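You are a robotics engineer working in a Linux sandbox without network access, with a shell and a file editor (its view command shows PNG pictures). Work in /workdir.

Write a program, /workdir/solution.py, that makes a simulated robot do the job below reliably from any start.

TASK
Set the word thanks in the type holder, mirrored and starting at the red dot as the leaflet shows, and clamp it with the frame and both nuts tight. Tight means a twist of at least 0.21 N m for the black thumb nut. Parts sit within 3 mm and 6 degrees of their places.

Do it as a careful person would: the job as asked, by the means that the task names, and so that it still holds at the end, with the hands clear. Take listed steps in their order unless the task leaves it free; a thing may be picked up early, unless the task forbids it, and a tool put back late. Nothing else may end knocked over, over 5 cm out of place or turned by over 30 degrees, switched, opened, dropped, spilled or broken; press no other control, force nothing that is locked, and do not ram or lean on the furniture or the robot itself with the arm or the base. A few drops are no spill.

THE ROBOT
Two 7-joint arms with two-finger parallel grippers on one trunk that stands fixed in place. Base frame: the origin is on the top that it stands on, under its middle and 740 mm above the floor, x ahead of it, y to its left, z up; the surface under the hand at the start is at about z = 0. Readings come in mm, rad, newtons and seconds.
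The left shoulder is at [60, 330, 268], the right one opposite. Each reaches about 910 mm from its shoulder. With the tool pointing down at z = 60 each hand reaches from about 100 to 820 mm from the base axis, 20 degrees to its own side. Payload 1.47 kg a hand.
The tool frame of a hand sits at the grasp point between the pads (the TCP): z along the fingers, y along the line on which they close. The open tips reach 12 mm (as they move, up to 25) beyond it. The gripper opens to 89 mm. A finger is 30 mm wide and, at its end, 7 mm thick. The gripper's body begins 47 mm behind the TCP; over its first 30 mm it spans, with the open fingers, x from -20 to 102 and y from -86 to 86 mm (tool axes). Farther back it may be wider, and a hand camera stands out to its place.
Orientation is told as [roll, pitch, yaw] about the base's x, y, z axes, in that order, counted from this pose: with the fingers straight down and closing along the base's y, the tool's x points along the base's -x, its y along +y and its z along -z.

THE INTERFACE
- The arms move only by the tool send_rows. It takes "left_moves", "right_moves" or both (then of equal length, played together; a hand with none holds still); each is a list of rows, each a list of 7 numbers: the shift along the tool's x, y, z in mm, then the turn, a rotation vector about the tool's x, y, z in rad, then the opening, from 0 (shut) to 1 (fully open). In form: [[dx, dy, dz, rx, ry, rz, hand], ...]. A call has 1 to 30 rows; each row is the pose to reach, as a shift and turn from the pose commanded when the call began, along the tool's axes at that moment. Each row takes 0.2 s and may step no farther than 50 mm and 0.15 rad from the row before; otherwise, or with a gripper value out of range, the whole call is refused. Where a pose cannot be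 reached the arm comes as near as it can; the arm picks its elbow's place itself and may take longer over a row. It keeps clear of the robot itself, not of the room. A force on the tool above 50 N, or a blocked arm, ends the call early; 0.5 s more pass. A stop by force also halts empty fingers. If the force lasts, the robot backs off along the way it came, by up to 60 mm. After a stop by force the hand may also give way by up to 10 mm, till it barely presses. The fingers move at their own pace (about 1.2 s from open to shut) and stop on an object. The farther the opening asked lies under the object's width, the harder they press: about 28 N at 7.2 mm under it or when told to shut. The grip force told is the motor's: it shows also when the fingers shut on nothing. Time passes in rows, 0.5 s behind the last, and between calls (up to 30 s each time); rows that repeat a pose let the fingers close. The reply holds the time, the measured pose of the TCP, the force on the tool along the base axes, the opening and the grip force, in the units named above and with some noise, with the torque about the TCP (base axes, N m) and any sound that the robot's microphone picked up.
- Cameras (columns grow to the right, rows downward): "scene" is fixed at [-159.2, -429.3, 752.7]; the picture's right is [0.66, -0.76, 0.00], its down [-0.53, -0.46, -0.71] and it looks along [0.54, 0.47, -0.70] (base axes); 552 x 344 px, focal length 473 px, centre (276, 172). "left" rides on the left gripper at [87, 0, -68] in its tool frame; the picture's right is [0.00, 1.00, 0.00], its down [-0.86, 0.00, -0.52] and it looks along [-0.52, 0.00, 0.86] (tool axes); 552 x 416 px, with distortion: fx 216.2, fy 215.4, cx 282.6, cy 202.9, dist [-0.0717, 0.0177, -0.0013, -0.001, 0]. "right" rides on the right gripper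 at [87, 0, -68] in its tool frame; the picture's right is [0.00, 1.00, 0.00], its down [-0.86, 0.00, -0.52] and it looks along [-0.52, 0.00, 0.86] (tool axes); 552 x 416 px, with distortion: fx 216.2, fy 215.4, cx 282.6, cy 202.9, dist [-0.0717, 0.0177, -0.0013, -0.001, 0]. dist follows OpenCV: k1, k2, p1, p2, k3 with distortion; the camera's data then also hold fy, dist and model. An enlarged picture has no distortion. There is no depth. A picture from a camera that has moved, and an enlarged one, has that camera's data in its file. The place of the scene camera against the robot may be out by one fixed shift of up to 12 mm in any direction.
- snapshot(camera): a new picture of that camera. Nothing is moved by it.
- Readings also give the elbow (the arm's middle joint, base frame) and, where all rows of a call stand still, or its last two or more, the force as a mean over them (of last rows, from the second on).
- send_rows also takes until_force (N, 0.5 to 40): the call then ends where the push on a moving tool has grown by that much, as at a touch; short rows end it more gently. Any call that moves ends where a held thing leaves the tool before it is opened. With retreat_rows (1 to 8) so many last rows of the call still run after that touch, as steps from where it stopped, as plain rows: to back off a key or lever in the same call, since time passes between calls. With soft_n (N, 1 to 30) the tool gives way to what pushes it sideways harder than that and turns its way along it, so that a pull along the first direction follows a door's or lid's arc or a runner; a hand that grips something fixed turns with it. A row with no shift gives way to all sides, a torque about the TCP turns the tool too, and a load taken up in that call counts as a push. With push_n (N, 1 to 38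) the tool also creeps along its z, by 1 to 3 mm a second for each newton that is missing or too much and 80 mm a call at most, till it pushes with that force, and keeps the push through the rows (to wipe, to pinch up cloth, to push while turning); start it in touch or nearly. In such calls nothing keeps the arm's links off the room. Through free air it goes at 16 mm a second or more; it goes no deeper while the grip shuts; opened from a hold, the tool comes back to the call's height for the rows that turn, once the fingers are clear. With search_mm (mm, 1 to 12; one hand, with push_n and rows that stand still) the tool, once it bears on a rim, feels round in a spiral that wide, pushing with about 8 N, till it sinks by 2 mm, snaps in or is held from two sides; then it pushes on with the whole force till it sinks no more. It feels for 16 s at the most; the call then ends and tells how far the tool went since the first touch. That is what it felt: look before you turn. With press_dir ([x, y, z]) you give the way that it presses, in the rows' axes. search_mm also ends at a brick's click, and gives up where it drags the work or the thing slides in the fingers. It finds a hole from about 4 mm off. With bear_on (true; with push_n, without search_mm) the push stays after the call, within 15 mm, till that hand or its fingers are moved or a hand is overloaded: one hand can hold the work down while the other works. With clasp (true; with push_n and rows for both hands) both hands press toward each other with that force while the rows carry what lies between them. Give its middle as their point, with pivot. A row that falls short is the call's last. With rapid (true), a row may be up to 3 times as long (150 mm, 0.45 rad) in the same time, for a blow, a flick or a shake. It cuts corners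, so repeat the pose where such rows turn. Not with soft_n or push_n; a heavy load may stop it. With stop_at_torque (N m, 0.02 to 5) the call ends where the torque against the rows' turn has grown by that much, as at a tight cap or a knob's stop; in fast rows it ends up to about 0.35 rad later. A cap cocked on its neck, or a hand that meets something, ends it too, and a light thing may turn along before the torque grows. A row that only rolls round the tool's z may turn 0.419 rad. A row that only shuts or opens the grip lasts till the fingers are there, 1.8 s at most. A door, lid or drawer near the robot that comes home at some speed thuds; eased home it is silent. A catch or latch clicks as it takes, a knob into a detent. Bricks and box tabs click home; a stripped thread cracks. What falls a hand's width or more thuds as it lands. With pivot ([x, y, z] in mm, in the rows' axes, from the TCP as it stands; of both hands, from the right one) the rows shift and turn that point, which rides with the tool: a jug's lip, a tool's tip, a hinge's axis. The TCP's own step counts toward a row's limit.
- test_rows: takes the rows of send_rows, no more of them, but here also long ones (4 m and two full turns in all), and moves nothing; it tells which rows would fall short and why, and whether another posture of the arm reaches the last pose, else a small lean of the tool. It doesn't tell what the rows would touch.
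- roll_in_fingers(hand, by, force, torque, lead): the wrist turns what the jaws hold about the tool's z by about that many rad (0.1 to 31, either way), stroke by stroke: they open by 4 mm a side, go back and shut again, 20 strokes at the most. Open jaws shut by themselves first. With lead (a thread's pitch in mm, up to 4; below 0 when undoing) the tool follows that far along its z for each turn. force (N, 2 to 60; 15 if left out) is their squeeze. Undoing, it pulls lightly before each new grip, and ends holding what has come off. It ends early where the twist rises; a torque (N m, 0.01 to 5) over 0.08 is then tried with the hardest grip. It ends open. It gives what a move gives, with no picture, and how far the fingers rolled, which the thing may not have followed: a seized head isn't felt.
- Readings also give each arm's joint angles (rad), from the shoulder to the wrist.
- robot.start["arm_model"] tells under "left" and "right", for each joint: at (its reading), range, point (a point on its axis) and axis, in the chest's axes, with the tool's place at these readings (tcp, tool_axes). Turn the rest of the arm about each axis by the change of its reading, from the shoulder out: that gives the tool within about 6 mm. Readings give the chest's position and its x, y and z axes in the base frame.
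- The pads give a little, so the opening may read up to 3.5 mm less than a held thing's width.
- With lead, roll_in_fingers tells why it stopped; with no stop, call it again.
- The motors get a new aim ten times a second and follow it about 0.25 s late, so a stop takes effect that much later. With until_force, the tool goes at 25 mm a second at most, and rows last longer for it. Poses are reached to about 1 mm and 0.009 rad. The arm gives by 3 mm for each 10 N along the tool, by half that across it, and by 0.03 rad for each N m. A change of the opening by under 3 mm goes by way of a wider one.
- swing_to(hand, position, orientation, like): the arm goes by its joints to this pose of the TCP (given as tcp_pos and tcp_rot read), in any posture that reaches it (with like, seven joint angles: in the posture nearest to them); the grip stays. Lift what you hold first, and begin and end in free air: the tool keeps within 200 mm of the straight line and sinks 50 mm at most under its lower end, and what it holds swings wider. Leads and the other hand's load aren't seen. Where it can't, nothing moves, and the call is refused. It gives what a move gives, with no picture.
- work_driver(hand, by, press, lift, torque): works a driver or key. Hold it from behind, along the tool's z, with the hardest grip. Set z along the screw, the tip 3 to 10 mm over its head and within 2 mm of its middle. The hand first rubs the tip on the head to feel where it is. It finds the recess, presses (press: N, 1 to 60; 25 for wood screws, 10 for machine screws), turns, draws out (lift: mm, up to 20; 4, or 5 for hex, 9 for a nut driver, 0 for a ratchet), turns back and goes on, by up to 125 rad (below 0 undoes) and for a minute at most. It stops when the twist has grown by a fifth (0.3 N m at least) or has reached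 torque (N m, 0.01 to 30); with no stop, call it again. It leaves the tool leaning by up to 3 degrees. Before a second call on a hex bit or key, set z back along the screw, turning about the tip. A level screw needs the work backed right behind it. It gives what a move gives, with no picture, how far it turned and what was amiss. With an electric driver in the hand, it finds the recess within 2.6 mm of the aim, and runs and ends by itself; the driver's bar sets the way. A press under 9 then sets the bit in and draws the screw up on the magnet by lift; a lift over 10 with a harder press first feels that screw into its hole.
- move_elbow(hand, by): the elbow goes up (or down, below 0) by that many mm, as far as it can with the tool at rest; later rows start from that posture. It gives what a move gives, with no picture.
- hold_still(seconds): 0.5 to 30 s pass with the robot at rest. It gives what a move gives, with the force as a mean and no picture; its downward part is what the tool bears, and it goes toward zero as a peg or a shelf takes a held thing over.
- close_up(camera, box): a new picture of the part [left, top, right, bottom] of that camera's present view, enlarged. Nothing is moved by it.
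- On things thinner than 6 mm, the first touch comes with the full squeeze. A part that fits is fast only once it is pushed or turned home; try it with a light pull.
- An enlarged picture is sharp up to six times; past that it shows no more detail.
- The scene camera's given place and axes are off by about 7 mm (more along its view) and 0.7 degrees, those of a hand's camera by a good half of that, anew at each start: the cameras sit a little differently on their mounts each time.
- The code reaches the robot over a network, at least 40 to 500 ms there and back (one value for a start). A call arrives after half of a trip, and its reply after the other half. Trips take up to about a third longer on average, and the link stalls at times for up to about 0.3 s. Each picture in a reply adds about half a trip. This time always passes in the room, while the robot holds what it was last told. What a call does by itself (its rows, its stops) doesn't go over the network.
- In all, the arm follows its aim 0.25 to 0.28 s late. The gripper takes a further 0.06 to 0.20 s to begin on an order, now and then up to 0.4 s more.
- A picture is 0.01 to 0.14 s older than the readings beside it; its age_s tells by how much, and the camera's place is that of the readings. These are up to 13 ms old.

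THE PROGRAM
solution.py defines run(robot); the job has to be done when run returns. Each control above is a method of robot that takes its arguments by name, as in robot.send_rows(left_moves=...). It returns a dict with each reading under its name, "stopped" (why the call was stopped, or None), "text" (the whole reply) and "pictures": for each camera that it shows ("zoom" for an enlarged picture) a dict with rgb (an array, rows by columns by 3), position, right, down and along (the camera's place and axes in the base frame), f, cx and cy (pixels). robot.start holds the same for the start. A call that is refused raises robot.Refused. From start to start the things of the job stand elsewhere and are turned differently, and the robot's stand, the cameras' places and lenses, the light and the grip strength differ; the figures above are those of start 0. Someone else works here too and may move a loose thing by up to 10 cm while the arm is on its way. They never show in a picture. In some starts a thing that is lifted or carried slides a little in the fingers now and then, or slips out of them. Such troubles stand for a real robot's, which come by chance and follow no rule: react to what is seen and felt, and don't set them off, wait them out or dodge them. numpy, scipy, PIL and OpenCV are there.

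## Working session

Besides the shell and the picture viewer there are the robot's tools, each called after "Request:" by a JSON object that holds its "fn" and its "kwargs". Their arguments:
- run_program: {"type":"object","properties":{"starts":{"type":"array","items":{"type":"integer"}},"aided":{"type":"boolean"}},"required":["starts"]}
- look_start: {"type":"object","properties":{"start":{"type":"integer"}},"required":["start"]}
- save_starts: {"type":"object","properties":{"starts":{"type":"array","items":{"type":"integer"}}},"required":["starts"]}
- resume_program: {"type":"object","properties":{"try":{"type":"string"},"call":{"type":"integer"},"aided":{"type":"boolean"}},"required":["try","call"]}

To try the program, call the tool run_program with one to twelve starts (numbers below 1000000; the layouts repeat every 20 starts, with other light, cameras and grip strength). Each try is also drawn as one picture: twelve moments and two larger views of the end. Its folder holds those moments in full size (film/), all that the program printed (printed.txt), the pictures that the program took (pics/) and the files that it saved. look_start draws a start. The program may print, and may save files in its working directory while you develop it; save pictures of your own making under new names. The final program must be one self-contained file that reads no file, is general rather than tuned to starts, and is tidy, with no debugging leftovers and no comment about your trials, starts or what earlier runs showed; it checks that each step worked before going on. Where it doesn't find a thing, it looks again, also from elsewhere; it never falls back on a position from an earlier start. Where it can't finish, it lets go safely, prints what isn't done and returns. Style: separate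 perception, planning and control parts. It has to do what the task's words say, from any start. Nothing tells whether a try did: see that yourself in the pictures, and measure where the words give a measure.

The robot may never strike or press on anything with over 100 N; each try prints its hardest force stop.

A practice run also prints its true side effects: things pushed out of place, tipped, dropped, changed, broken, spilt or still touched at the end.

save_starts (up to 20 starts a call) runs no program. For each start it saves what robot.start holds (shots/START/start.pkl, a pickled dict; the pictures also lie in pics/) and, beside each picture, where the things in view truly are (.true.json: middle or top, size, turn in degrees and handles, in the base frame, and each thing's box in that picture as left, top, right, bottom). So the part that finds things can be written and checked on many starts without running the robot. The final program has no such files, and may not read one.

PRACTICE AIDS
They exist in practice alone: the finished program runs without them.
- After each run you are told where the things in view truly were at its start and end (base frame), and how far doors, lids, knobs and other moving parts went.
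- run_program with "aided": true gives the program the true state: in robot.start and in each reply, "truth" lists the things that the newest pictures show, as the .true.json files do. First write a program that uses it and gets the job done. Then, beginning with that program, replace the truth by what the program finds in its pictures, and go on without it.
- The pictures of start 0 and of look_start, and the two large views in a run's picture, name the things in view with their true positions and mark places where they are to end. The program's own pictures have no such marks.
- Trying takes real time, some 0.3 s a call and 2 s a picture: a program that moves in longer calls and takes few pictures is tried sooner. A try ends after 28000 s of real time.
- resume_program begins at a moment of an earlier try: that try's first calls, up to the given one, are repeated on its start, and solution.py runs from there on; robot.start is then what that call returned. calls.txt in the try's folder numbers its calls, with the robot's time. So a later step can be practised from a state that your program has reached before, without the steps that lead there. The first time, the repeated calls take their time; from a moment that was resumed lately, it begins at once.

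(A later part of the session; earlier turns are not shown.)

View /workdir/dev/m.png

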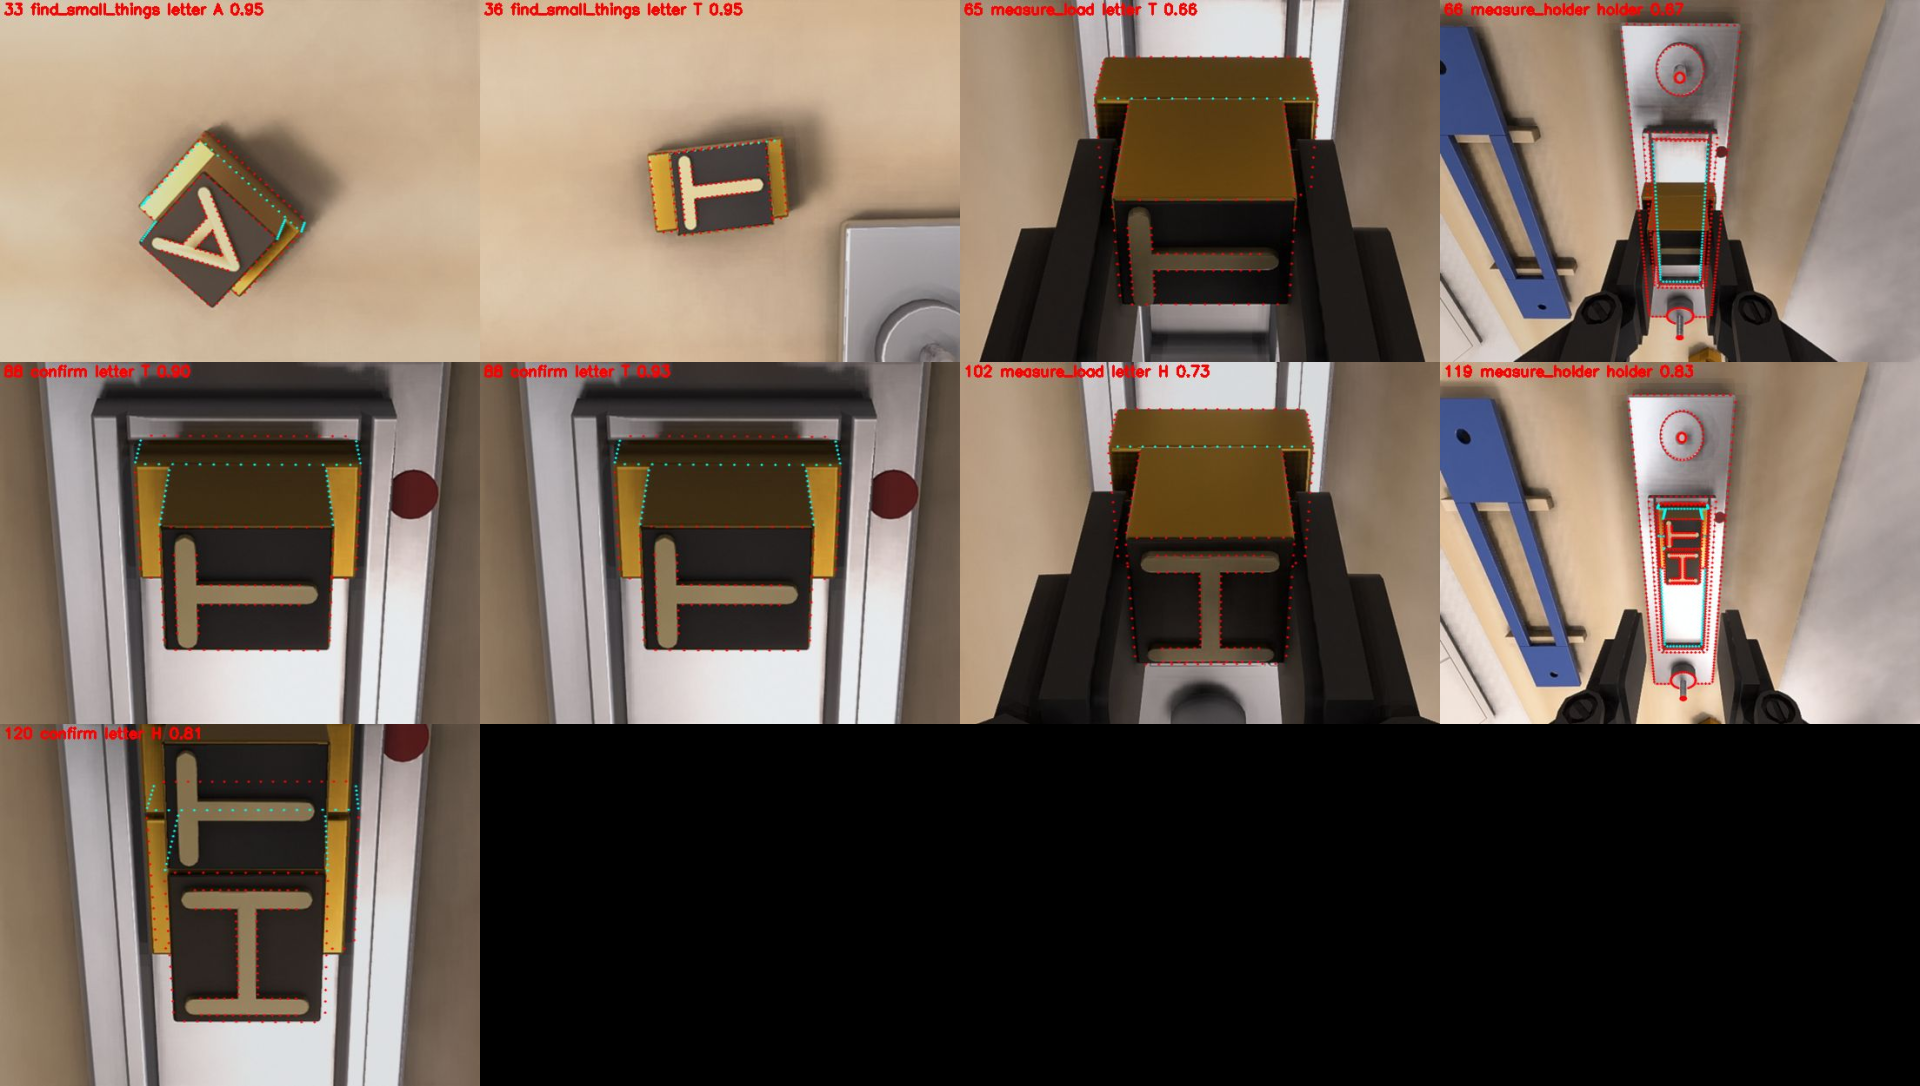

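```bash
cd /workdir; ls; ls runs; wc -l src/*.py
```

```text
dev
pics
runs
shots
solution.py
src
start0
002_start1
003_start0
004_start0
004_start2
005_start0
006_start0
007_start0
007_start6
008_start14
009_start0
009_start12
009_start16
009_start18
009_start19
009_start2
009_start3
009_start5
009_start6
009_start7
010_start18
011_start0
012_start0
  102 src/a_base.py
  304 src/b_shapes.py
  429 src/c_see.py
   92 src/d_arm.py
  207 src/e_plan.py
  107 src/f_hand.py
  278 src/g_job.py
 1519 total
```

```bash
cd /workdir; cat src/a_base.py src/b_shapes.py
```

```text
"""Sets the word THANKS in a type holder and clamps it with the frame and two thumb nuts.

Perception fits edge models of the parts to enlarged pictures of the hand cameras.
Planning picks views, grips and paths that the arms reach and that touch nothing else.
Control moves the hands by sight and touch and checks each step before the next one.
Lengths are in mm, forces in N; poses are 4 x 4 matrices in the base frame.
"""
import copy
import itertools
from dataclasses import dataclass
from functools import cached_property, lru_cache

import cv2
import numpy as np
from scipy.spatial.transform import Rotation


class Setback(Exception):
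    """A step did not work; it may be tried again after a new look."""


# ======================================================================================
# Rigid motions
# ======================================================================================

def rigid(axes=np.eye(3), origin=(0, 0, 0)):
    pose = np.eye(4)
    pose[:3, :3], pose[:3, 3] = axes, origin
    return pose


def shift(x=0.0, y=0.0, z=0.0):
    return rigid(origin=(x, y, z))


def spin(vector):
    """The rotation matrix of a rotation vector."""
    return cv2.Rodrigues(np.asarray(vector, float))[0]


def turn(axis, degrees):
    return rigid(spin(np.radians(degrees) * np.eye(3)["xyz".index(axis)]))


def yaws(step, span=360):
    return [turn("z", yaw) for yaw in np.arange(0, span, step)]


def inverse(pose):
    return rigid(pose[:3, :3].T, -pose[:3, :3].T @ pose[:3, 3])


def moved(pose, points):
    return np.asarray(points, float) @ pose[:3, :3].T + pose[:3, 3]


def from_step(step):
    """The pose of six numbers: a shift and a rotation vector."""
    return rigid(spin(step[3:]), step[:3])


def to_step(pose):
    return np.r_[pose[:3, 3], Rotation.from_matrix(pose[:3, :3]).as_rotvec()]


def between(first, second, share):
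    return first @ from_step(share * to_step(inverse(first) @ second))


def length(vectors):
    return np.linalg.norm(vectors, axis=-1)


def unit(vectors):
    return vectors / (length(vectors)[..., None] + 1e-12)


def angle(first, second):
    return np.degrees(np.arccos(np.clip(np.dot(first, second), -1, 1)))


def swing(first, second):
    """The shortest rotation vector that turns one direction into another."""
    return unit(np.cross(first, second)) * np.radians(angle(first, second))


def apart(first, second):
    """The distance (mm) and the angle (degrees) between two poses."""
    step = to_step(inverse(first) @ second)
    return length(step[:3]), np.degrees(length(step[3:]))


def near(first, second, distance, degrees):
    return bool(np.all(np.array(apart(first, second)) < (distance, degrees)))


UP = np.array([0.0, 0.0, 1.0])
DOWN = turn("y", 180)  # the tool's axes at orientation zero


def tilt(pose):
    return angle(pose[:3, 2], UP)


# ======================================================================================
# The shapes of the parts and of the hand
# ======================================================================================

class Solid:
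    """A convex prism over a counter-clockwise polygon."""

    def __init__(self, polygon, bottom, top):
        sides = unit(np.roll(polygon, -1, 0) - polygon)[:, ::-1] * (1, -1)
        self.normals = np.r_[at_height(sides, 0), [UP, -UP]]
        self.offsets = np.r_[(sides * polygon).sum(1), top, -bottom]
        self.corners = np.r_[at_height(polygon, bottom), at_height(polygon, top)]

    def placed(self, pose):
        solid = copy.copy(self)
        solid.normals, solid.corners = self.normals @ pose[:3, :3].T, moved(pose, self.corners)
        solid.offsets = self.offsets + solid.normals @ pose[:3, 3]
        return solid

    def distance(self, points):
        return (points @ self.normals.T - self.offsets).max(-1)

    def hides(self, points, eye, margin):
        """Which of the points cannot be seen from the eye."""
        rates = (eye - points) @ self.normals.T
        crossings = (self.offsets + margin - points @ self.normals.T) / np.where(rates == 0, 1e-9, rates)
        enters = np.where(rates < 0, crossings, 0).max(1).clip(0)
        return enters < np.where(rates >= 0, crossings, 1).min(1).clip(max=1)

    def cloud(self):
        """Points on the solid's skin."""
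        spacing = np.clip(np.ptp(self.corners, axis=0).max() / 8, 4, 12)
        spans = zip(self.corners.min(0), self.corners.max(0))
        points = grid(*(np.linspace(a, b, int((b - a) / spacing) + 2) for a, b in spans))
        return np.r_[self.corners, points[abs(self.distance(points) + 1) < 1.01]]


def grid(*axes):
    return np.stack(np.meshgrid(*axes, indexing="ij"), -1).reshape(-1, len(axes)).astype(float)


def at_height(points, z):
    return np.c_[points, np.full(len(points), float(z))]


def rectangle(half_x, half_y, x=0.0, y=0.0):
    return np.array([(-1, -1), (1, -1), (1, 1), (-1, 1)]) * (half_x, half_y) + (x, y)


def ring(radius, sides, x=0.0, y=0.0):
    angles = np.arange(sides) * 2 * np.pi / sides
    return np.c_[x + radius * np.cos(angles), y + radius * np.sin(angles)]


def edge(start, end, spacing, outward=UP, rounding=0.0, crease=1.0):
    """Samples of an edge: place, direction, outward diagonal, radius of its rounding and
    its weight where it shows as a crease rather than as an outline."""
    start, end = np.array(start, float), np.array(end, float)
    count = max(1, round(length(end - start) / spacing))
    places = start + (np.arange(count)[:, None] + 0.8) / (count + 0.6) * (end - start)
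    return np.c_[places, np.tile(np.r_[unit(end - start), outward, rounding, crease], (count, 1))]


def rim(polygon, z, spacing, rounding=0.0, crease=1.0, facing=1):
    """The edges round a level face; a clockwise polygon is a hole."""
    corners = at_height(polygon, z)
    return np.vstack([edge(a, b, spacing, unit(np.cross(unit(b - a), UP) + facing * UP), rounding, crease)
                      for a, b in zip(corners, np.roll(corners, -1, 0))])


def uprights(polygon, bottom, top, spacing, rounding=0.0, crease=0.3):
    outward = unit(unit(polygon - np.roll(polygon, 1, 0)) + unit(polygon - np.roll(polygon, -1, 0)))
    return np.vstack([edge((*corner, bottom), (*corner, top), spacing, (*out, 0), rounding, crease)
                      for corner, out in zip(polygon, outward)])


class Shape:
    """A part in its own frame: solids, edges to fit, dabs of colour (name, places, normal)
    and the number of turns about z in which it looks the same."""

    def __init__(self, name, solids, edges=(), dabs=(), symmetry=1):
        self.name, self.solids, self.dabs, self.symmetry = name, solids, dabs, symmetry
        self.edges = np.vstack([np.zeros((0, 11)), *edges])
        corners = np.vstack([solid.corners for solid in solids] or [self.edges[:, :3]])
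        self.corners = grid(*zip(corners.min(0), corners.max(0)))
        self.middle = self.corners.mean(0)
        self.radius = length(self.corners[0] - self.middle)

    @cached_property
    def cloud(self):
        return np.vstack([solid.cloud() for solid in self.solids])


@dataclass(eq=False)
class Part:
    """A shape at a pose."""

    shape: Shape
    pose: np.ndarray

    @property
    def middle(self):
        return moved(self.pose, self.shape.middle)

    @property
    def corners(self):
        return moved(self.pose, self.shape.corners)

    def distance(self, points):
        local = moved(inverse(self.pose), points)
        return np.min([solid.distance(local) for solid in self.shape.solids], 0)

    def hides(self, points, eye, margin):
        back = inverse(self.pose)
        points, eye = moved(back, points), moved(back, eye)
        return np.any([solid.hides(points, eye, margin) for solid in self.shape.solids], 0)

    def carried(self, motion):
        return Part(self.shape, motion @ self.pose)

    def twins(self):
        """The same part in each of its equivalent poses."""
        return [Part(self.shape, self.pose @ yaw) for yaw in yaws(360 / self.shape.symmetry)]

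    def twin_like(self, pose):
        return min(self.twins(), key=lambda twin: apart(twin.pose, pose)[1])


def joined(name, parts):
    """One shape made of several parts."""
    edges = []
    for part in parts:
        places, along, outward, rest = np.split(part.shape.edges, (3, 6, 9), 1)
        edges.append(np.c_[moved(part.pose, places), along @ part.pose[:3, :3].T, outward @ part.pose[:3, :3].T, rest])
    return Shape(name, [solid.placed(part.pose) for part in parts for solid in part.shape.solids], edges)


# A type: x across the letter, y toward the letter's top, z from its foot to its face.
WORD = "THANKS"
TYPE_WIDTH = dict(T=18.0, H=24.0, A=22.5, N=21.0, K=19.5, S=16.5)
TYPE_DEPTH, TYPE_HEIGHT, LETTER_HEIGHT = 22.0, 34.0, 35.2
FOOT_DEPTH, FOOT_HEIGHT = 32.0, 12.0
STROKE_RADIUS = 1.39
S_BOW = [(-4.1, 5.9), (-2.3, 7.3), (0, 7.75), (2.4, 7.25), (4.1, 5.8), (4.7, 3.8), (3.95, 1.8), (2, 0.45)]
STROKES = dict(
    T=[[(-6.5, 7.7), (6.5, 7.7)], [(0, 7.7), (0, -7.7)]],
    H=[[(-8.5, -7.7), (-8.5, 7.7)], [(8.5, -7.7), (8.5, 7.7)], [(-8.5, 0), (8.5, 0)]],
    A=[[(-7.7, -7.7), (0, 7.7), (7.7, -7.7)], [(-5, -2.4), (5, -2.4)]],
    N=[[(-7, 7.7), (-7, -7.7), (7, 7.7), (7, -7.7)]],
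    K=[[(6.25, 7.7), (6.25, -7.7)], [(6.25, -1.4), (-6.25, 7.7)], [(1.9, 1.8), (-6.25, -7.7)]],
    S=[S_BOW + [(-x, -y) for x, y in S_BOW[::-1]]])


def type_shape(letter):
    half = TYPE_WIDTH[letter] / 2
    body, foot = rectangle(half, TYPE_DEPTH / 2), rectangle(half, FOOT_DEPTH / 2)
    strokes = [at_height(np.array(pair), LETTER_HEIGHT)
               for line in STROKES[letter] for pair in zip(line, line[1:])]

    def off_strokes(points):
        return np.min([length((points - a - np.outer(((points - a) @ (b - a) / length(b - a) ** 2)
                                                     .clip(0, 1), b - a))[:, :2]) for a, b in strokes], 0)

    outline = np.vstack([edge(a + side, b + side, 1.2) for a, b in strokes
                         for side in np.outer((-1, 1), np.cross(unit(b - a), UP)) * STROKE_RADIUS])
    face = grid(np.arange(1.2 - half, half - 1, 1.2), np.arange(-9.6, 10, 1.2), [LETTER_HEIGHT])
    dabs = [("cream", face[off_strokes(face) < 0.8], UP),
            ("black", face[off_strokes(face) > 2.4][::2] - (0, 0, 0.6), UP),
            ("brass", grid((-6, -2, 2, 6), np.arange(-14, 15, 4), [0]), -UP)]
    for side in (-1, 1):
        dabs += [("brass", grid([side * half], (-8, -3, 3, 8), np.arange(3, 32, 4)), (side, 0, 0)),
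                 ("brass", grid((-6, -2, 2, 6), [side * TYPE_DEPTH / 2], (16, 21, 26, 31)), (0, side, 0))]
    edges = [outline[off_strokes(outline[:, :3]) > STROKE_RADIUS - 0.1],
             rim(body, TYPE_HEIGHT, 2, 0.5), uprights(body, FOOT_HEIGHT, TYPE_HEIGHT, 2, 0.5),
             rim(foot, FOOT_HEIGHT, 2, 0.5, 0.3), uprights(foot, 0, FOOT_HEIGHT, 2, 0.5),
             rim(foot, 0, 2, 0.5, 0.3, facing=-1)]
    return Shape(f"letter {letter}", [Solid(body, 0, TYPE_HEIGHT), Solid(foot, 0, FOOT_HEIGHT)], edges, dabs,
                 symmetry=2 if letter in "HNS" else 1)


# The holder: x toward the end with the red dot, y toward the letters' tops, z from its underside.
PLATE_TOP, WALL_TOP, BOSS_TOP, STUD_TOP, STUD_X = 12.0, 20.0, 24.0, 43.0, 100.0
RED_DOT = np.array([52.3, -26.0, 12.3])
POCKET_LENGTH = 123.1


def holder_shape():
    edges = [rim(rectangle(119.5, 29.5), PLATE_TOP, 4), rim(rectangle(67.2, 21.2), WALL_TOP, 4),
             rim(rectangle(63.3, 18), WALL_TOP, 2.5), rim(rectangle(POCKET_LENGTH / 2, 16.25)[::-1], WALL_TOP - 1.75, 3, crease=0.3)]
    solids = [Solid(rectangle(120, 30), 0, PLATE_TOP)]
    for side in (-1, 1):
        x = side * STUD_X
        edges += [rim(ring(11.65, 36, x), BOSS_TOP, 3), rim(ring(2, 24, x), STUD_TOP, 3)]
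        solids += [Solid(ring(12, 12, x), 0, BOSS_TOP), Solid(ring(3.2, 8, x), 0, STUD_TOP),
                   Solid(rectangle(67.5, 1.6, y=side * 19.9), 0, WALL_TOP),
                   Solid(rectangle(1.95, 21.5, x=side * 65.55), 0, WALL_TOP)]
    return Shape("holder", solids, edges, [("steel", grid(np.arange(-80, 81, 10), (-26, 26), [PLATE_TOP]), UP)])


FRAME_WIDTH, FRAME_HEIGHT = 44.0, 5.0


def frame_shape():
    outer, window = rectangle(118, FRAME_WIDTH / 2), rectangle(61.6, 12)[::-1]
    edges, solids = [], []
    for polygon in (outer, window, ring(3.7, 14, -STUD_X)[::-1], ring(3.7, 14, STUD_X)[::-1]):
        edges += [rim(polygon, FRAME_HEIGHT, 3, 0.4, 0.2), rim(polygon, 0, 3, 0.4, 0.2, facing=-1)]
    for side in (-1, 1):
        solids += [Solid(rectangle(118, 5, y=side * 17), 0, FRAME_HEIGHT),
                   Solid(rectangle(28.2, 22, x=side * 89.8), 0, FRAME_HEIGHT)]
    dabs = [("blue", grid(np.arange(-110, 111, 10), (-17, 17), [FRAME_HEIGHT]), UP)]
    return Shape("frame", solids, edges, dabs, symmetry=2)


NUT_FLATS, NUT_HEIGHT = 27.1, 14.0


def nut_shape():
    outer = ring(NUT_FLATS / 2 / np.cos(np.pi / 12), 12)
    edges = [rim(outer, NUT_HEIGHT, 1.5, 0.8, 0.4), uprights(outer, 4, NUT_HEIGHT - 1, 1.5, crease=0),
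             rim(ring(3.3, 12)[::-1], NUT_HEIGHT - 0.3, 2, crease=0.7), rim(outer, 3, 2, 0.8, 0.4, facing=-1)]
    dabs = [("black", at_height(ring(9, 12), z), normal) for z, normal in ((0, -UP), (NUT_HEIGHT, UP))]
    dabs += [("black", np.array([(*corner, 7.0)]), unit(np.r_[corner, 0])) for corner in outer]
    return Shape("nut", [Solid(outer, 0, NUT_HEIGHT)], edges, dabs, symmetry=12)


BOARD_HALF, BOARD_TOP, RAIL_TOP = np.array([145.0, 300.0]), 8.0, 18.0


def board_shape():
    outline = rectangle(*BOARD_HALF)
    return Shape("board", [Solid(outline, 0, BOARD_TOP)], [rim(outline, BOARD_TOP, 8)])


def surroundings_shape():
    """Round the board: the frame's rails, the leaflet, the wall and the wall shelves."""
    leaflet = Solid(rectangle(60, 270, x=60), -50, 290).placed(shift(x=165) @ turn("y", 18))
    solids = [leaflet, Solid(rectangle(50, 900, x=410), 0, 900)]
    for side in (-1, 1):
        solids += [Solid(rectangle(37, 6, 85, side * 60), 0, RAIL_TOP),
                   Solid(rectangle(140, 200, 240, side * 525), 310, 520),
                   Solid(rectangle(900, 50, y=side * 670), 0, 900)]
    return Shape("surroundings", solids)


TYPES = {letter: type_shape(letter) for letter in WORD}
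HOLDER, FRAME, NUT = holder_shape(), frame_shape(), nut_shape()
BOARD, SURROUNDINGS = board_shape(), surroundings_shape()

# Where the parts belong, in the holder's frame.
ROW_LENGTH = sum(TYPE_WIDTH.values())
LETTER_SEATS = [Part(TYPES[letter], shift(ROW_LENGTH / 2 - end + TYPE_WIDTH[letter] / 2, 0, PLATE_TOP))
                for letter, end in zip(WORD, np.cumsum([TYPE_WIDTH[letter] for letter in WORD]))]
FRAME_SEAT = Part(FRAME, shift(z=BOSS_TOP))
NUT_SEATS = [Part(NUT, shift(side * STUD_X, 0, BOSS_TOP + FRAME_HEIGHT)) for side in (1, -1)]

FULL_GAP, FINGER_HALF = 89.0, 16.0
FINGER_GAPS = (0, 22, 44.7, 66.6, 88.8)


def tip_reach(gap):
    """How far the finger tips stand beyond the TCP."""
    return float(np.interp(gap, FINGER_GAPS, (24.02, 24.85, 23.19, 19.12, 11.86)))


def finger_outline(gap):
    """The edges of the fingers that the hand's own camera sees against the background."""
    pad, tip = gap / 2 + np.interp(gap, FINGER_GAPS, (-0.92, 0.24, 0.53, 0.71, 0.81)), tip_reach(gap)
    lines = [((14.93, 2.7, 1.27), (14.93, 6.3, 1.27), 0.4), ((14.93, 6.97, 2.3), (14.93, 6.97, 13), 1),
             ((-11, 0, 0), (11, 0, 0), 1.5), ((-15.99, 0, 6), (-15.99, 0, 35), 1.5)]
    if gap < 30:
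        lines += [((6.65, 10, 10.32), (6.65, 13, 10.32), 0.4), ((6.65, 14.09, 11.3), (6.65, 14.09, 25), 1.2)]
    return Shape("fingers", [], [edge(*[(x, side * (pad + out), tip - back) for x, out, back in ends], spacing)
                                 for *ends, spacing in lines for side in (-1, 1)])


@lru_cache(maxsize=None)
def gripper_shape(gap):
    """The fingers, their links and the gripper's body, in the tool's frame."""
    tip = tip_reach(gap)
    blocks = [(FINGER_HALF, 0, 7.5, 0, 44), (8, 7, 15, 10, 44), (15, 5, 23, 32, 58), (15, 1, 32, 52, 70),
              (15, -5, 42, 62, 100)]
    solids = [Solid(rectangle(half, (far - near) / 2, y=side * (gap + near + far) / 2), tip - top, tip - end)
              for half, near, far, end, top in blocks for side in (-1, 1)]
    solids += [Solid(rectangle(20, 45), -77, -47), Solid(rectangle(42, 55), -160, -77)]
    return Shape("gripper", solids)


@lru_cache(maxsize=None)
def hand_shape(gap):
    """The gripper with its camera and the wrist."""
    solids = [Solid(rectangle(36, 23, x=78), -105, -72), Solid(rectangle(3, 23, x=103), -72, -55),
              Solid(ring(48, 8), -310, -160)]
    return Shape("hand", gripper_shape(gap).solids + solids)


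def stand_shape(shoulders):
    """The trunk and the arms' columns."""
    solids = [Solid(ring(58, 12), 0, 100), Solid(rectangle(45, 22, x=45), 95, 122), Solid(ring(25, 8), 0, 900)]
    for x, y, z in shoulders:
        solids += [Solid(ring(67, 16, x, y), 0, 14), Solid(ring(56, 12, x, y), 0, z + 50)]
    return Shape("stand", solids)
```

```bash
cd /workdir; cat src/c_see.py
```

```text
# ======================================================================================
# Perception
# ======================================================================================

NOMINAL_MOUNT = shift(86.6, 0, -68.2) @ turn("y", -31.143) @ turn("z", 90)
MOUNT_SPREAD = np.array([10, 10, 10, 0.01, 0.01, 0.01])
EDGE_NOISE = 0.4  # mm per sample, made generous because neighbouring samples err alike
SURE, LIKELY = 0.78, 0.5  # scores
UPRIGHT = 40  # degrees of tilt at most
WORK_MIDDLE = (300, 0)
FREE = np.array([20, 20, 20, 0.5, 0.5, 0.5])
SAME_LEVEL = np.array([20, 20, 0.1, 0.001, 0.001, 0.5])


class Camera:
    """A hand camera's true place on its tool, and the offset of its reported poses."""

    def __init__(self, picture):
        self.lens = np.array([[picture["f"], 0, picture["cx"]],
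                              [0, picture.get("fy", picture["f"]), picture["cy"]], [0, 0, 1]])
        self.distortion = np.array(picture.get("dist", np.zeros(5)), float)
        self.size = np.array(picture["rgb"].shape[1::-1])
        self.mount = NOMINAL_MOUNT
        self.offset = np.eye(4)
        self.pairs = []

    def compare(self, reported, measured):
        """Takes in the tool's pose as a picture tells it and as the arm tells it."""
        self.pairs.append((reported, measured))
        axes = spin(np.mean([to_step(b @ inverse(a))[3:] for a, b in self.pairs], 0))
        self.offset = rigid(axes, np.mean([b[:3, 3] - axes @ a[:3, 3] for a, b in self.pairs], 0))

    def box(self, tool, points, margin):
        """The part of the plain picture that shows these points with a margin (mm)."""
        local = moved(inverse(tool @ self.mount), points)
        local[:, 2] = local[:, 2].clip(20)
        rays = at_height((local[:, :2] / local[:, 2:]).clip(-1.5, 1.5), 1)
        pixels = cv2.projectPoints(rays, np.zeros(3), np.zeros(3), self.lens, self.distortion)[0][:, 0]
        border = margin * self.lens[0, 0] / local[:, 2:]
        low = (pixels - border).min(0).clip(0, self.size - 40)
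        high = (pixels + border).max(0).clip(low + 40, self.size)
        return [int(value) for value in (*low, *high)]


class View:
    """An enlarged picture of a hand camera."""

    def __init__(self, picture, camera, gap):
        self.camera, self.gap = camera, gap
        self.focal, self.centre = picture["f"], np.array([picture["cx"], picture["cy"]])
        axes = Rotation.from_matrix(np.transpose([picture[key] for key in ("right", "down", "along")]))
        self.reported_tool = rigid(axes.as_matrix(), picture["position"]) @ inverse(NOMINAL_MOUNT)
        self.colours = cv2.GaussianBlur(picture["rgb"].astype(np.float32), (0, 0), 0.8)
        self.brightness = float(np.percentile(self.colours[::4, ::4, 0], 80))
        self.shades = np.log(self.colours + 0.15 * self.brightness + 1)
        self.size = np.array(self.colours.shape[1::-1])

    @property
    def tool(self):
        return self.camera.offset @ self.reported_tool

    @property
    def pose(self):
        return self.tool @ self.camera.mount

    @property
    def eye(self):
        return self.pose[:3, 3]

    def pixels(self, points):
        local = moved(inverse(self.pose), points)
        return local[..., :2] / local[..., 2:].clip(1) * self.focal + self.centre

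    def inside(self, pixels):
        return ((pixels > 3) & (pixels < self.size - 4)).all(-1)

    def shows(self, points, others=(), margin=0.5):
        """Which points lie in the picture, hidden neither by the hand nor by other parts."""
        seen, eye = self.inside(self.pixels(points)), self.eye
        for part in (Part(gripper_shape(round(self.gap)), self.tool), *others):
            seen &= ~part.hides(points, eye, margin)
        return seen


def sample(image, pixels):
    pixels = pixels.astype(np.float32)
    return cv2.remap(image, pixels[..., 0], pixels[..., 1], cv2.INTER_LINEAR, borderMode=cv2.BORDER_REPLICATE)


def ramp(values, zero, one):
    return np.clip((values - zero) / (one - zero), 0, 1)


def likeness(colour, rgb, brightness):
    """From 0 to 1, how much pixels look like one of the parts' colours."""
    red, green, blue = np.moveaxis(rgb + 2.0, -1, 0)
    if colour == "brass":
        glare = ramp(red / min(brightness, 220), 1.0, 1.1)
        return np.maximum(glare, ramp(blue / red, 0.58, 0.38) * ramp(green / red, 0.35, 0.5))
    if colour == "black":
        return ramp(np.maximum(red, blue) / brightness, 0.65, 0.45) * ramp(blue / red, 0.35, 0.55)
    if colour == "cream":
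        return ramp(red / brightness, 0.5, 0.7) * ramp(blue / red, 0.3, 0.45)
    if colour == "blue":
        return ramp(blue / red, 1.05, 1.25)
    if colour == "red":
        return ramp(green / red, 0.72, 0.55) * ramp(blue / green, 0.6, 0.8)
    return ramp(blue / red, 0.7, 0.85) * ramp(blue / red, 1.45, 1.25)


def colour_score(view, part, others=()):
    """The share of a part's visible skin that has its colours."""
    if not part.shape.dabs:
        return 1.0
    eye, values = view.eye, [np.zeros(1)]
    for colour, places, normal in part.shape.dabs:
        points = moved(part.pose, places)
        if unit(eye - points.mean(0)) @ part.pose[:3, :3] @ normal > 0.3:
            points = points[view.shows(points, others) & ~part.hides(points, eye, -0.1)]
            if len(points):
                values.append(likeness(colour, sample(view.colours, view.pixels(points)[None])[0], view.brightness))
    return float(np.concatenate(values).mean())


def facing_edges(part, eye):
    """Places, directions and weights of the edges that a part shows to an eye (own frame)."""
    edges, eye = part.shape.edges, moved(inverse(part.pose), eye)
    places, along, outward = edges[:, :3], edges[:, 3:6], edges[:, 6:9]
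    across = np.cross(along, unit(places - eye))
    weights, across = length(across), unit(across)
    agreement = (across * outward).sum(1)
    outline = abs(agreement) > np.where(edges[:, 10] > 0, 0.707, 0.96)
    weights = weights * np.where(outline, 1, edges[:, 10])
    for solid in part.shape.solids:
        weights[solid.hides(places, eye, -0.03)] = 0
    bulge = np.where(outline[:, None], across * np.sign(agreement)[:, None], outward)
    places = places + edges[:, 9:10] * (bulge - np.sqrt(2) * outward)
    keep = weights > 0.1
    return places[keep], along[keep], weights[keep]


class Matches:
    """For each visible edge sample of a part, the nearby edge in a view, as a plane of sight."""

    LEAST_CONTRAST = 0.02

    def __init__(self, view, part, others, reach):
        places, along, weights = facing_edges(part, view.eye)
        points = moved(part.pose, places)
        seen = view.shows(points, others) if part.shape.solids else view.inside(view.pixels(points))
        self.view, self.places, self.expected = view, places[seen], weights[seen]
        self.weights, self.planes, self.pixel = np.zeros(0), np.zeros((0, 3)), 1.0
        if not seen.any():
            return
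        pixels = view.pixels(points[seen])
        tangents = unit(view.pixels(moved(part.pose, self.places + 0.1 * along[seen])) - pixels)
        normals = tangents[:, ::-1] * (1, -1)
        self.pixel = moved(inverse(view.pose), points[seen])[:, 2].mean() / view.focal
        offsets, contrast = self.strongest_steps(pixels, tangents, normals, max(2.0, reach / self.pixel))
        rays = at_height((pixels + offsets[:, None] * normals - view.centre) / view.focal, 1)
        self.planes = unit(np.cross(rays, at_height(tangents, 0)))
        self.weights = self.expected * ramp(contrast, self.LEAST_CONTRAST, 2.5 * self.LEAST_CONTRAST)

    def strongest_steps(self, pixels, tangents, normals, reach):
        steps = 0.5 * np.arange(-int(2 * reach) - 2, int(2 * reach) + 3)
        lines = pixels[:, None] + steps[None, :, None] * normals[:, None]
        profiles = np.mean([sample(self.view.colours, lines + k * tangents[:, None]) for k in (-2, 0, 2)], 0)
        profiles /= profiles.mean(1, keepdims=True) + 0.15 * self.view.brightness + 1
        slopes = length(profiles[:, 2:] - profiles[:, :-2])
        before, here, after, steps = slopes[:, :-2], slopes[:, 1:-1], slopes[:, 2:], steps[2:-2]
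        merit = np.sqrt(here) * (here > before) * (here >= after) * np.exp(-(steps / reach) ** 2)
        best = np.arange(len(pixels)), merit.argmax(1)
        bend = before[best] - 2 * here[best] + after[best] - 1e-9
        fraction = (0.5 * (before[best] - after[best]) / bend).clip(-1, 1)
        return steps[best[1]] + 0.5 * fraction, here[best] * (merit[best] > 0)

    def misses(self, pose):
        """How far each sample lies off its plane, and how that changes with the pose."""
        relative = inverse(self.view.pose) @ pose
        planes = self.planes @ relative[:3, :3]
        return (moved(relative, self.places) * self.planes).sum(1), np.c_[planes, np.cross(self.places, planes)]

    def share(self, pose):
        """The share of the expected edges that is found in place."""
        close = ramp(abs(self.misses(pose)[0]) / max(0.3, self.pixel), 1.5, 0.8)
        return float(self.weights @ close / (self.expected.sum() + 3))


def align(start, sights, reaches, spread, others=()):
    """The pose near a start that lays the shape of each (view, shape) onto its edges."""
    pose, stiffness = start, (EDGE_NOISE / np.asarray(spread)) ** 2
    for reach in reaches:
        found = [Matches(view, Part(shape, pose), others, reach) for view, shape in sights]
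        for _ in range(4):
            curvature, pull = np.diag(stiffness), stiffness * to_step(inverse(start) @ pose)
            for matches in found:
                misses, slopes = matches.misses(pose)
                scale = max(0.15, reach / 3, 0.5 * matches.pixel)
                weights = matches.weights / (1 + (misses / scale) ** 2) / max(1, 2.5 * matches.pixel) ** 2
                curvature += slopes.T * weights @ slopes
                pull += slopes.T @ (weights * misses)
            pose = pose @ from_step(-np.linalg.solve(curvature, pull))
    return pose


def fit(part, views, reaches=(2, 1.5, 1.2, 0.7, 0.4), spread=FREE, others=()):
    return Part(part.shape, align(part.pose, [(view, part.shape) for view in views], reaches, spread, others))


def score(part, views, others=()):
    """From 0 to 1, how well a part's edges and colours agree with the views."""
    return float(np.mean([Matches(view, part, others, 0.6).share(part.pose) * colour_score(view, part, others)
                          for view in views]))


def edge_maps(view, centre, half, cell, bins):
    """For each direction, how strong an edge the view shows over a level square."""
    steps = np.arange(-half, half + 1) * cell
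    pixels = view.pixels(grid(steps, steps, [0]) + centre).reshape(len(steps), len(steps), 2)
    blur = 0.4 * cell * view.focal / length(view.eye - centre)
    flat = sample(cv2.GaussianBlur(view.shades, (0, 0), blur), pixels)
    along_x, along_y = (cv2.Sobel(flat, -1, *order) / 8 for order in ((0, 1), (1, 0)))
    doubled = ((along_x + 1j * along_y) ** 2).sum(-1)
    strength, heading = view.inside(pixels) * abs(doubled) / (abs(doubled) + 0.04 ** 2), np.angle(doubled)
    return np.float32([cv2.GaussianBlur(strength * (np.cos(heading - 2 * np.pi * k / bins).clip(0) ** 2 - 0.15),
                                        (0, 0), 0.8) for k in range(bins)])


def sweep(views, guesses, radius, cell, peaks=1):
    """Slides each guessed part over a level square; gives (merit, part) for its best places."""
    bins, slide = 12, int(radius / cell)
    centre = np.mean([guess.middle for guess in guesses], 0)
    half = slide + int(1.5 * max(guess.shape.radius for guess in guesses) / cell) + 4
    windows = [np.lib.stride_tricks.sliding_window_view(edge_maps(view, centre, half, cell, bins),
                                                        (2 * slide + 1,) * 2, (1, 2)) for view in views]
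    eyes, results = [view.eye for view in views], []
    for guess in guesses:
        merits = 0
        for eye, window in zip(eyes, windows):
            places, along, weights = (values[::2] for values in facing_edges(guess, eye))
            rays = moved(guess.pose, np.array([places, places + 0.1 * along])) - eye
            spots, ahead = (rays * (centre[2] - eye[2]) / rays[..., 2:] + eye - centre)[..., :2]
            normal = np.arctan2(*(ahead - spots).T[::-1]) + np.pi / 2
            cells = (np.round(spots / cell).astype(int) + half - slide).clip(0, 2 * (half - slide))
            patches = window[np.round(normal / np.pi * bins).astype(int) % bins, cells[:, 0], cells[:, 1]]
            merits = merits + np.tensordot(np.float32(weights), patches, 1) / (weights.sum() + 10)
        for _ in range(peaks):
            row, column = np.unravel_index(merits.argmax(), merits.shape)
            results.append((float(merits.max()), guess.carried(shift((row - slide) * cell, (column - slide) * cell))))
            cv2.circle(merits, (int(column), int(row)), int(45 / cell), 0, -1)
    return results


def leaders(candidates, count):
    """The best of (merit, part), leaving out near copies."""
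    chosen = []
    for _, part in sorted(candidates, key=lambda candidate: -candidate[0]):
        if not any(near(part.pose, other.pose, 8, 14) for other in chosen):
            chosen.append(part)
        if len(chosen) == count:
            break
    return chosen


def calibrate(finger_views):
    """Finds the camera's place on its tool from views of the fingers."""
    view = finger_views[0]
    guesses = [Part(finger_outline(view.gap), shift(z=height) @ view.tool) for height in range(-12, 13, 2)]
    fingers = leaders(sweep([view], guesses, 16, 0.4), 1)[0]
    sights = [(view, finger_outline(view.gap)) for view in finger_views]
    view.camera.mount = inverse(align(fingers.pose, sights, (1, 1, 0.6, 0.4), MOUNT_SPREAD)) @ view.pose


def best_of(parts, views, others=()):
    """(score, part) for the part that agrees best with the views."""
    return max(((score(part, views, others), part) for part in parts), key=lambda pair: pair[0])


def find_board(views):
    guesses = [Part(BOARD, shift(*WORK_MIDDLE) @ turn("z", yaw)) for yaw in range(-12, 13)]
    return best_of([fit(part, views, (6, 4, 3, 2), SAME_LEVEL) for part in leaders(sweep(views, guesses, 220, 4), 3)],
                   views)


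def spot_bars(views, shape, level):
    """Likely places of the holder or the frame in wide views."""
    guesses = [Part(shape, shift(*WORK_MIDDLE, level) @ yaw) for yaw in yaws(3, 180)]
    parts = [fit(part, views, (4, 3, 2), SAME_LEVEL) for part in leaders(sweep(views, guesses, 300, 3, 3), 8)]
    return sorted(parts, key=lambda part: -score(part, views))


def spot_small_things(view, known):
    """Places where a wide view shows a spot that stands out from the surface round it."""
    cell, height = 2.0, 18
    xs, ys = np.arange(0, 640, cell), np.arange(-640, 640, cell)
    points = grid(xs, ys, [height])
    flat = sample(np.uint8(view.colours), view.pixels(points).reshape(len(xs), len(ys), 2))
    ratio = np.log((flat + 12.0) / (cv2.medianBlur(flat, 51) + 12.0))
    spots = (ratio[..., 2] < -0.6) | (ratio[..., 2] - ratio[..., 0] < -0.35)
    spots = cv2.morphologyEx(np.uint8(spots), cv2.MORPH_CLOSE, np.ones((5, 5)))
    spots[spots > 0] = view.shows(points[spots.ravel() > 0], known, 4)
    share = cv2.GaussianBlur(np.float32(cv2.morphologyEx(spots, cv2.MORPH_OPEN, np.ones((5, 5)))), (0, 0), 5)
    peaks = ((share == cv2.dilate(share, np.ones((15, 15)))) & (share > 0.2)).ravel()
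    return points[peaks][np.argsort(-share.ravel()[peaks])]


def rested(shape, attitude, place, floor):
    """A part in an attitude with its middle over a place and its lowest corner on the floor."""
    pose = attitude @ shift(*-shape.middle)
    return Part(shape, shift(*place[:2], floor - moved(pose, shape.cloud)[:, 2].min()) @ pose)


def upright_attitudes(shape):
    return yaws(10, 360 / shape.symmetry)


def fallen_attitudes(shape):
    if shape is NUT:
        return [yaw @ turn("x", 90) @ turn("z", 15) for yaw in yaws(10)] + [yaw @ turn("x", 180) for yaw in yaws(10, 30)]
    falls = [turn("y", 90), turn("x", 103), turn("x", 180), turn("y", -90), turn("x", -103)]
    return [yaw @ fall for fall in falls[:3 if shape.symmetry == 2 else 5] for yaw in yaws(10)]


def brink(board, place):
    """The point of the board's upper edge next to a place, with x pointing off the board."""
    sides = [board.pose @ turn("z", 90 * k) @ shift(BOARD_HALF[k % 2], 0, BOARD_TOP) for k in range(4)]
    side = max(sides, key=lambda side: moved(inverse(side), place)[0])
    return side @ shift(y=moved(inverse(side), place)[1])


def beyond_board(board, place):
    return moved(inverse(brink(board, place)), place)[0]


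def tipped(part, board):
    """A part that stands level with the board's top, tipped over its edge down to the table."""
    hinge = brink(board, part.middle)
    points = moved(inverse(hinge) @ part.pose, part.shape.cloud)
    lean = np.degrees(np.arcsin(BOARD_TOP / points[points[:, 2] < 0.5, 0].max(initial=2 * BOARD_TOP)))
    return Part(part.shape, hinge @ turn("y", lean) @ inverse(hinge) @ part.pose)


def ways_to_rest(shape, attitude, place, board):
    beyond = beyond_board(board, place)
    ways = [rested(shape, attitude, place, BOARD_TOP * (beyond < 5))]
    if -12 < beyond < 30:
        ways += [tipped(rested(shape, attitude, moved(brink(board, place), (out, 0, 0)), BOARD_TOP), board)
                 for out in (1, 9)]
    return ways


def best_match(views, guesses, radius, others=(), spread=FREE):
    """(score, part) for the best of the guesses after sliding and fitting them."""
    parts = leaders(sweep(views, guesses, radius, min(1.0, 0.5 + guesses[0].shape.radius / 100)), 3)
    return best_of([fit(part, views, spread=spread, others=others) for part in parts], views, others)


def turned_about(part, degrees):
    """The part turned about its own z by each of the angles."""
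    return [Part(part.shape, part.pose @ turn("z", yaw)) for yaw in degrees]


def settle_holder(views, rough, board, others=()):
    """(score, part) for the holder near a rough place: on the board, on the table or leaning."""
    def rests(part):
        (x, y, _), heading = part.middle, part.pose[:3, 0]
        level = Part(part.shape, shift(x, y, BOARD_TOP) @ turn("z", np.degrees(np.arctan2(heading[1], heading[0]))))
        drift = (level.middle - tipped(level, board).middle)[:2]
        return [level, tipped(level.carried(shift(*drift)), board), level.carried(shift(z=-BOARD_TOP))]

    found = []
    for way in range(1 if beyond_board(board, rough.middle) < -15 else 3):
        part = best_match(views, turned_about(rests(rough)[way], np.arange(-4, 5)), 10, others, SAME_LEVEL)[1]
        found.append(fit(rests(part)[way], views, (1.2, 0.7, 0.4), SAME_LEVEL, others))
    return best_of(found, views, others)


def dot_redness(view, holder):
    """How red the view is where the holder's dot should be."""
    points = moved(holder.pose, grid(np.arange(-2.5, 3), np.arange(-2.5, 3), [0]) + RED_DOT)
    return float(likeness("red", sample(view.colours, view.pixels(points)[None]), view.brightness).mean())


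def identify(views, place, board, shapes, others=()):
    """(score, part) for the type or nut that the views show near a place."""
    found = []
    for attitudes in (upright_attitudes, fallen_attitudes):
        for shape in shapes:
            guesses = [way for attitude in attitudes(shape) for way in ways_to_rest(shape, attitude, place, board)]
            found.append(best_match(views, guesses, 18, others))
        found.sort(key=lambda pair: -pair[0])
        if found[0][0] > SURE:
            break
    return found[0]


class Scene:
    """What is known of the things on the table."""

    def __init__(self, shoulders):
        self.stand = Part(stand_shape(shoulders), np.eye(4))
        self.board = None
        self.holder = None  # with all that has been set in it
        self.seated = {}  # for each filled seat, the part in the holder's frame
        self.loose = []

    @property
    def fixtures(self):
        return [self.stand] + ([Part(SURROUNDINGS, self.board.pose)] if self.board else [])

    def things(self, but=None):
        return [part for part in (self.holder, *self.loose) if part not in (None, but)]

    def forget(self, part):
        self.loose = [other for other in self.loose if other is not part]

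    def fill(self, seat, part):
        """Notes a part as sitting in a seat; with None, the seat as empty."""
        self.seated.pop(seat, None)
        if part:
            self.seated[seat] = part.carried(inverse(self.holder.pose))
        self.holder = Part(joined("holder", [Part(HOLDER, np.eye(4)), *self.seated.values()]), self.holder.pose)

    def unaccounted(self):
        """The small shapes that a newly seen thing may have. Only an upright letter is surely read."""
        sure = [part.shape for part in (*self.loose, *self.seated.values()) if tilt(part.pose) < UPRIGHT]
        return [shape for shape in (*TYPES.values(), NUT) if sure.count(shape) < (2 if shape is NUT else 1)]
```

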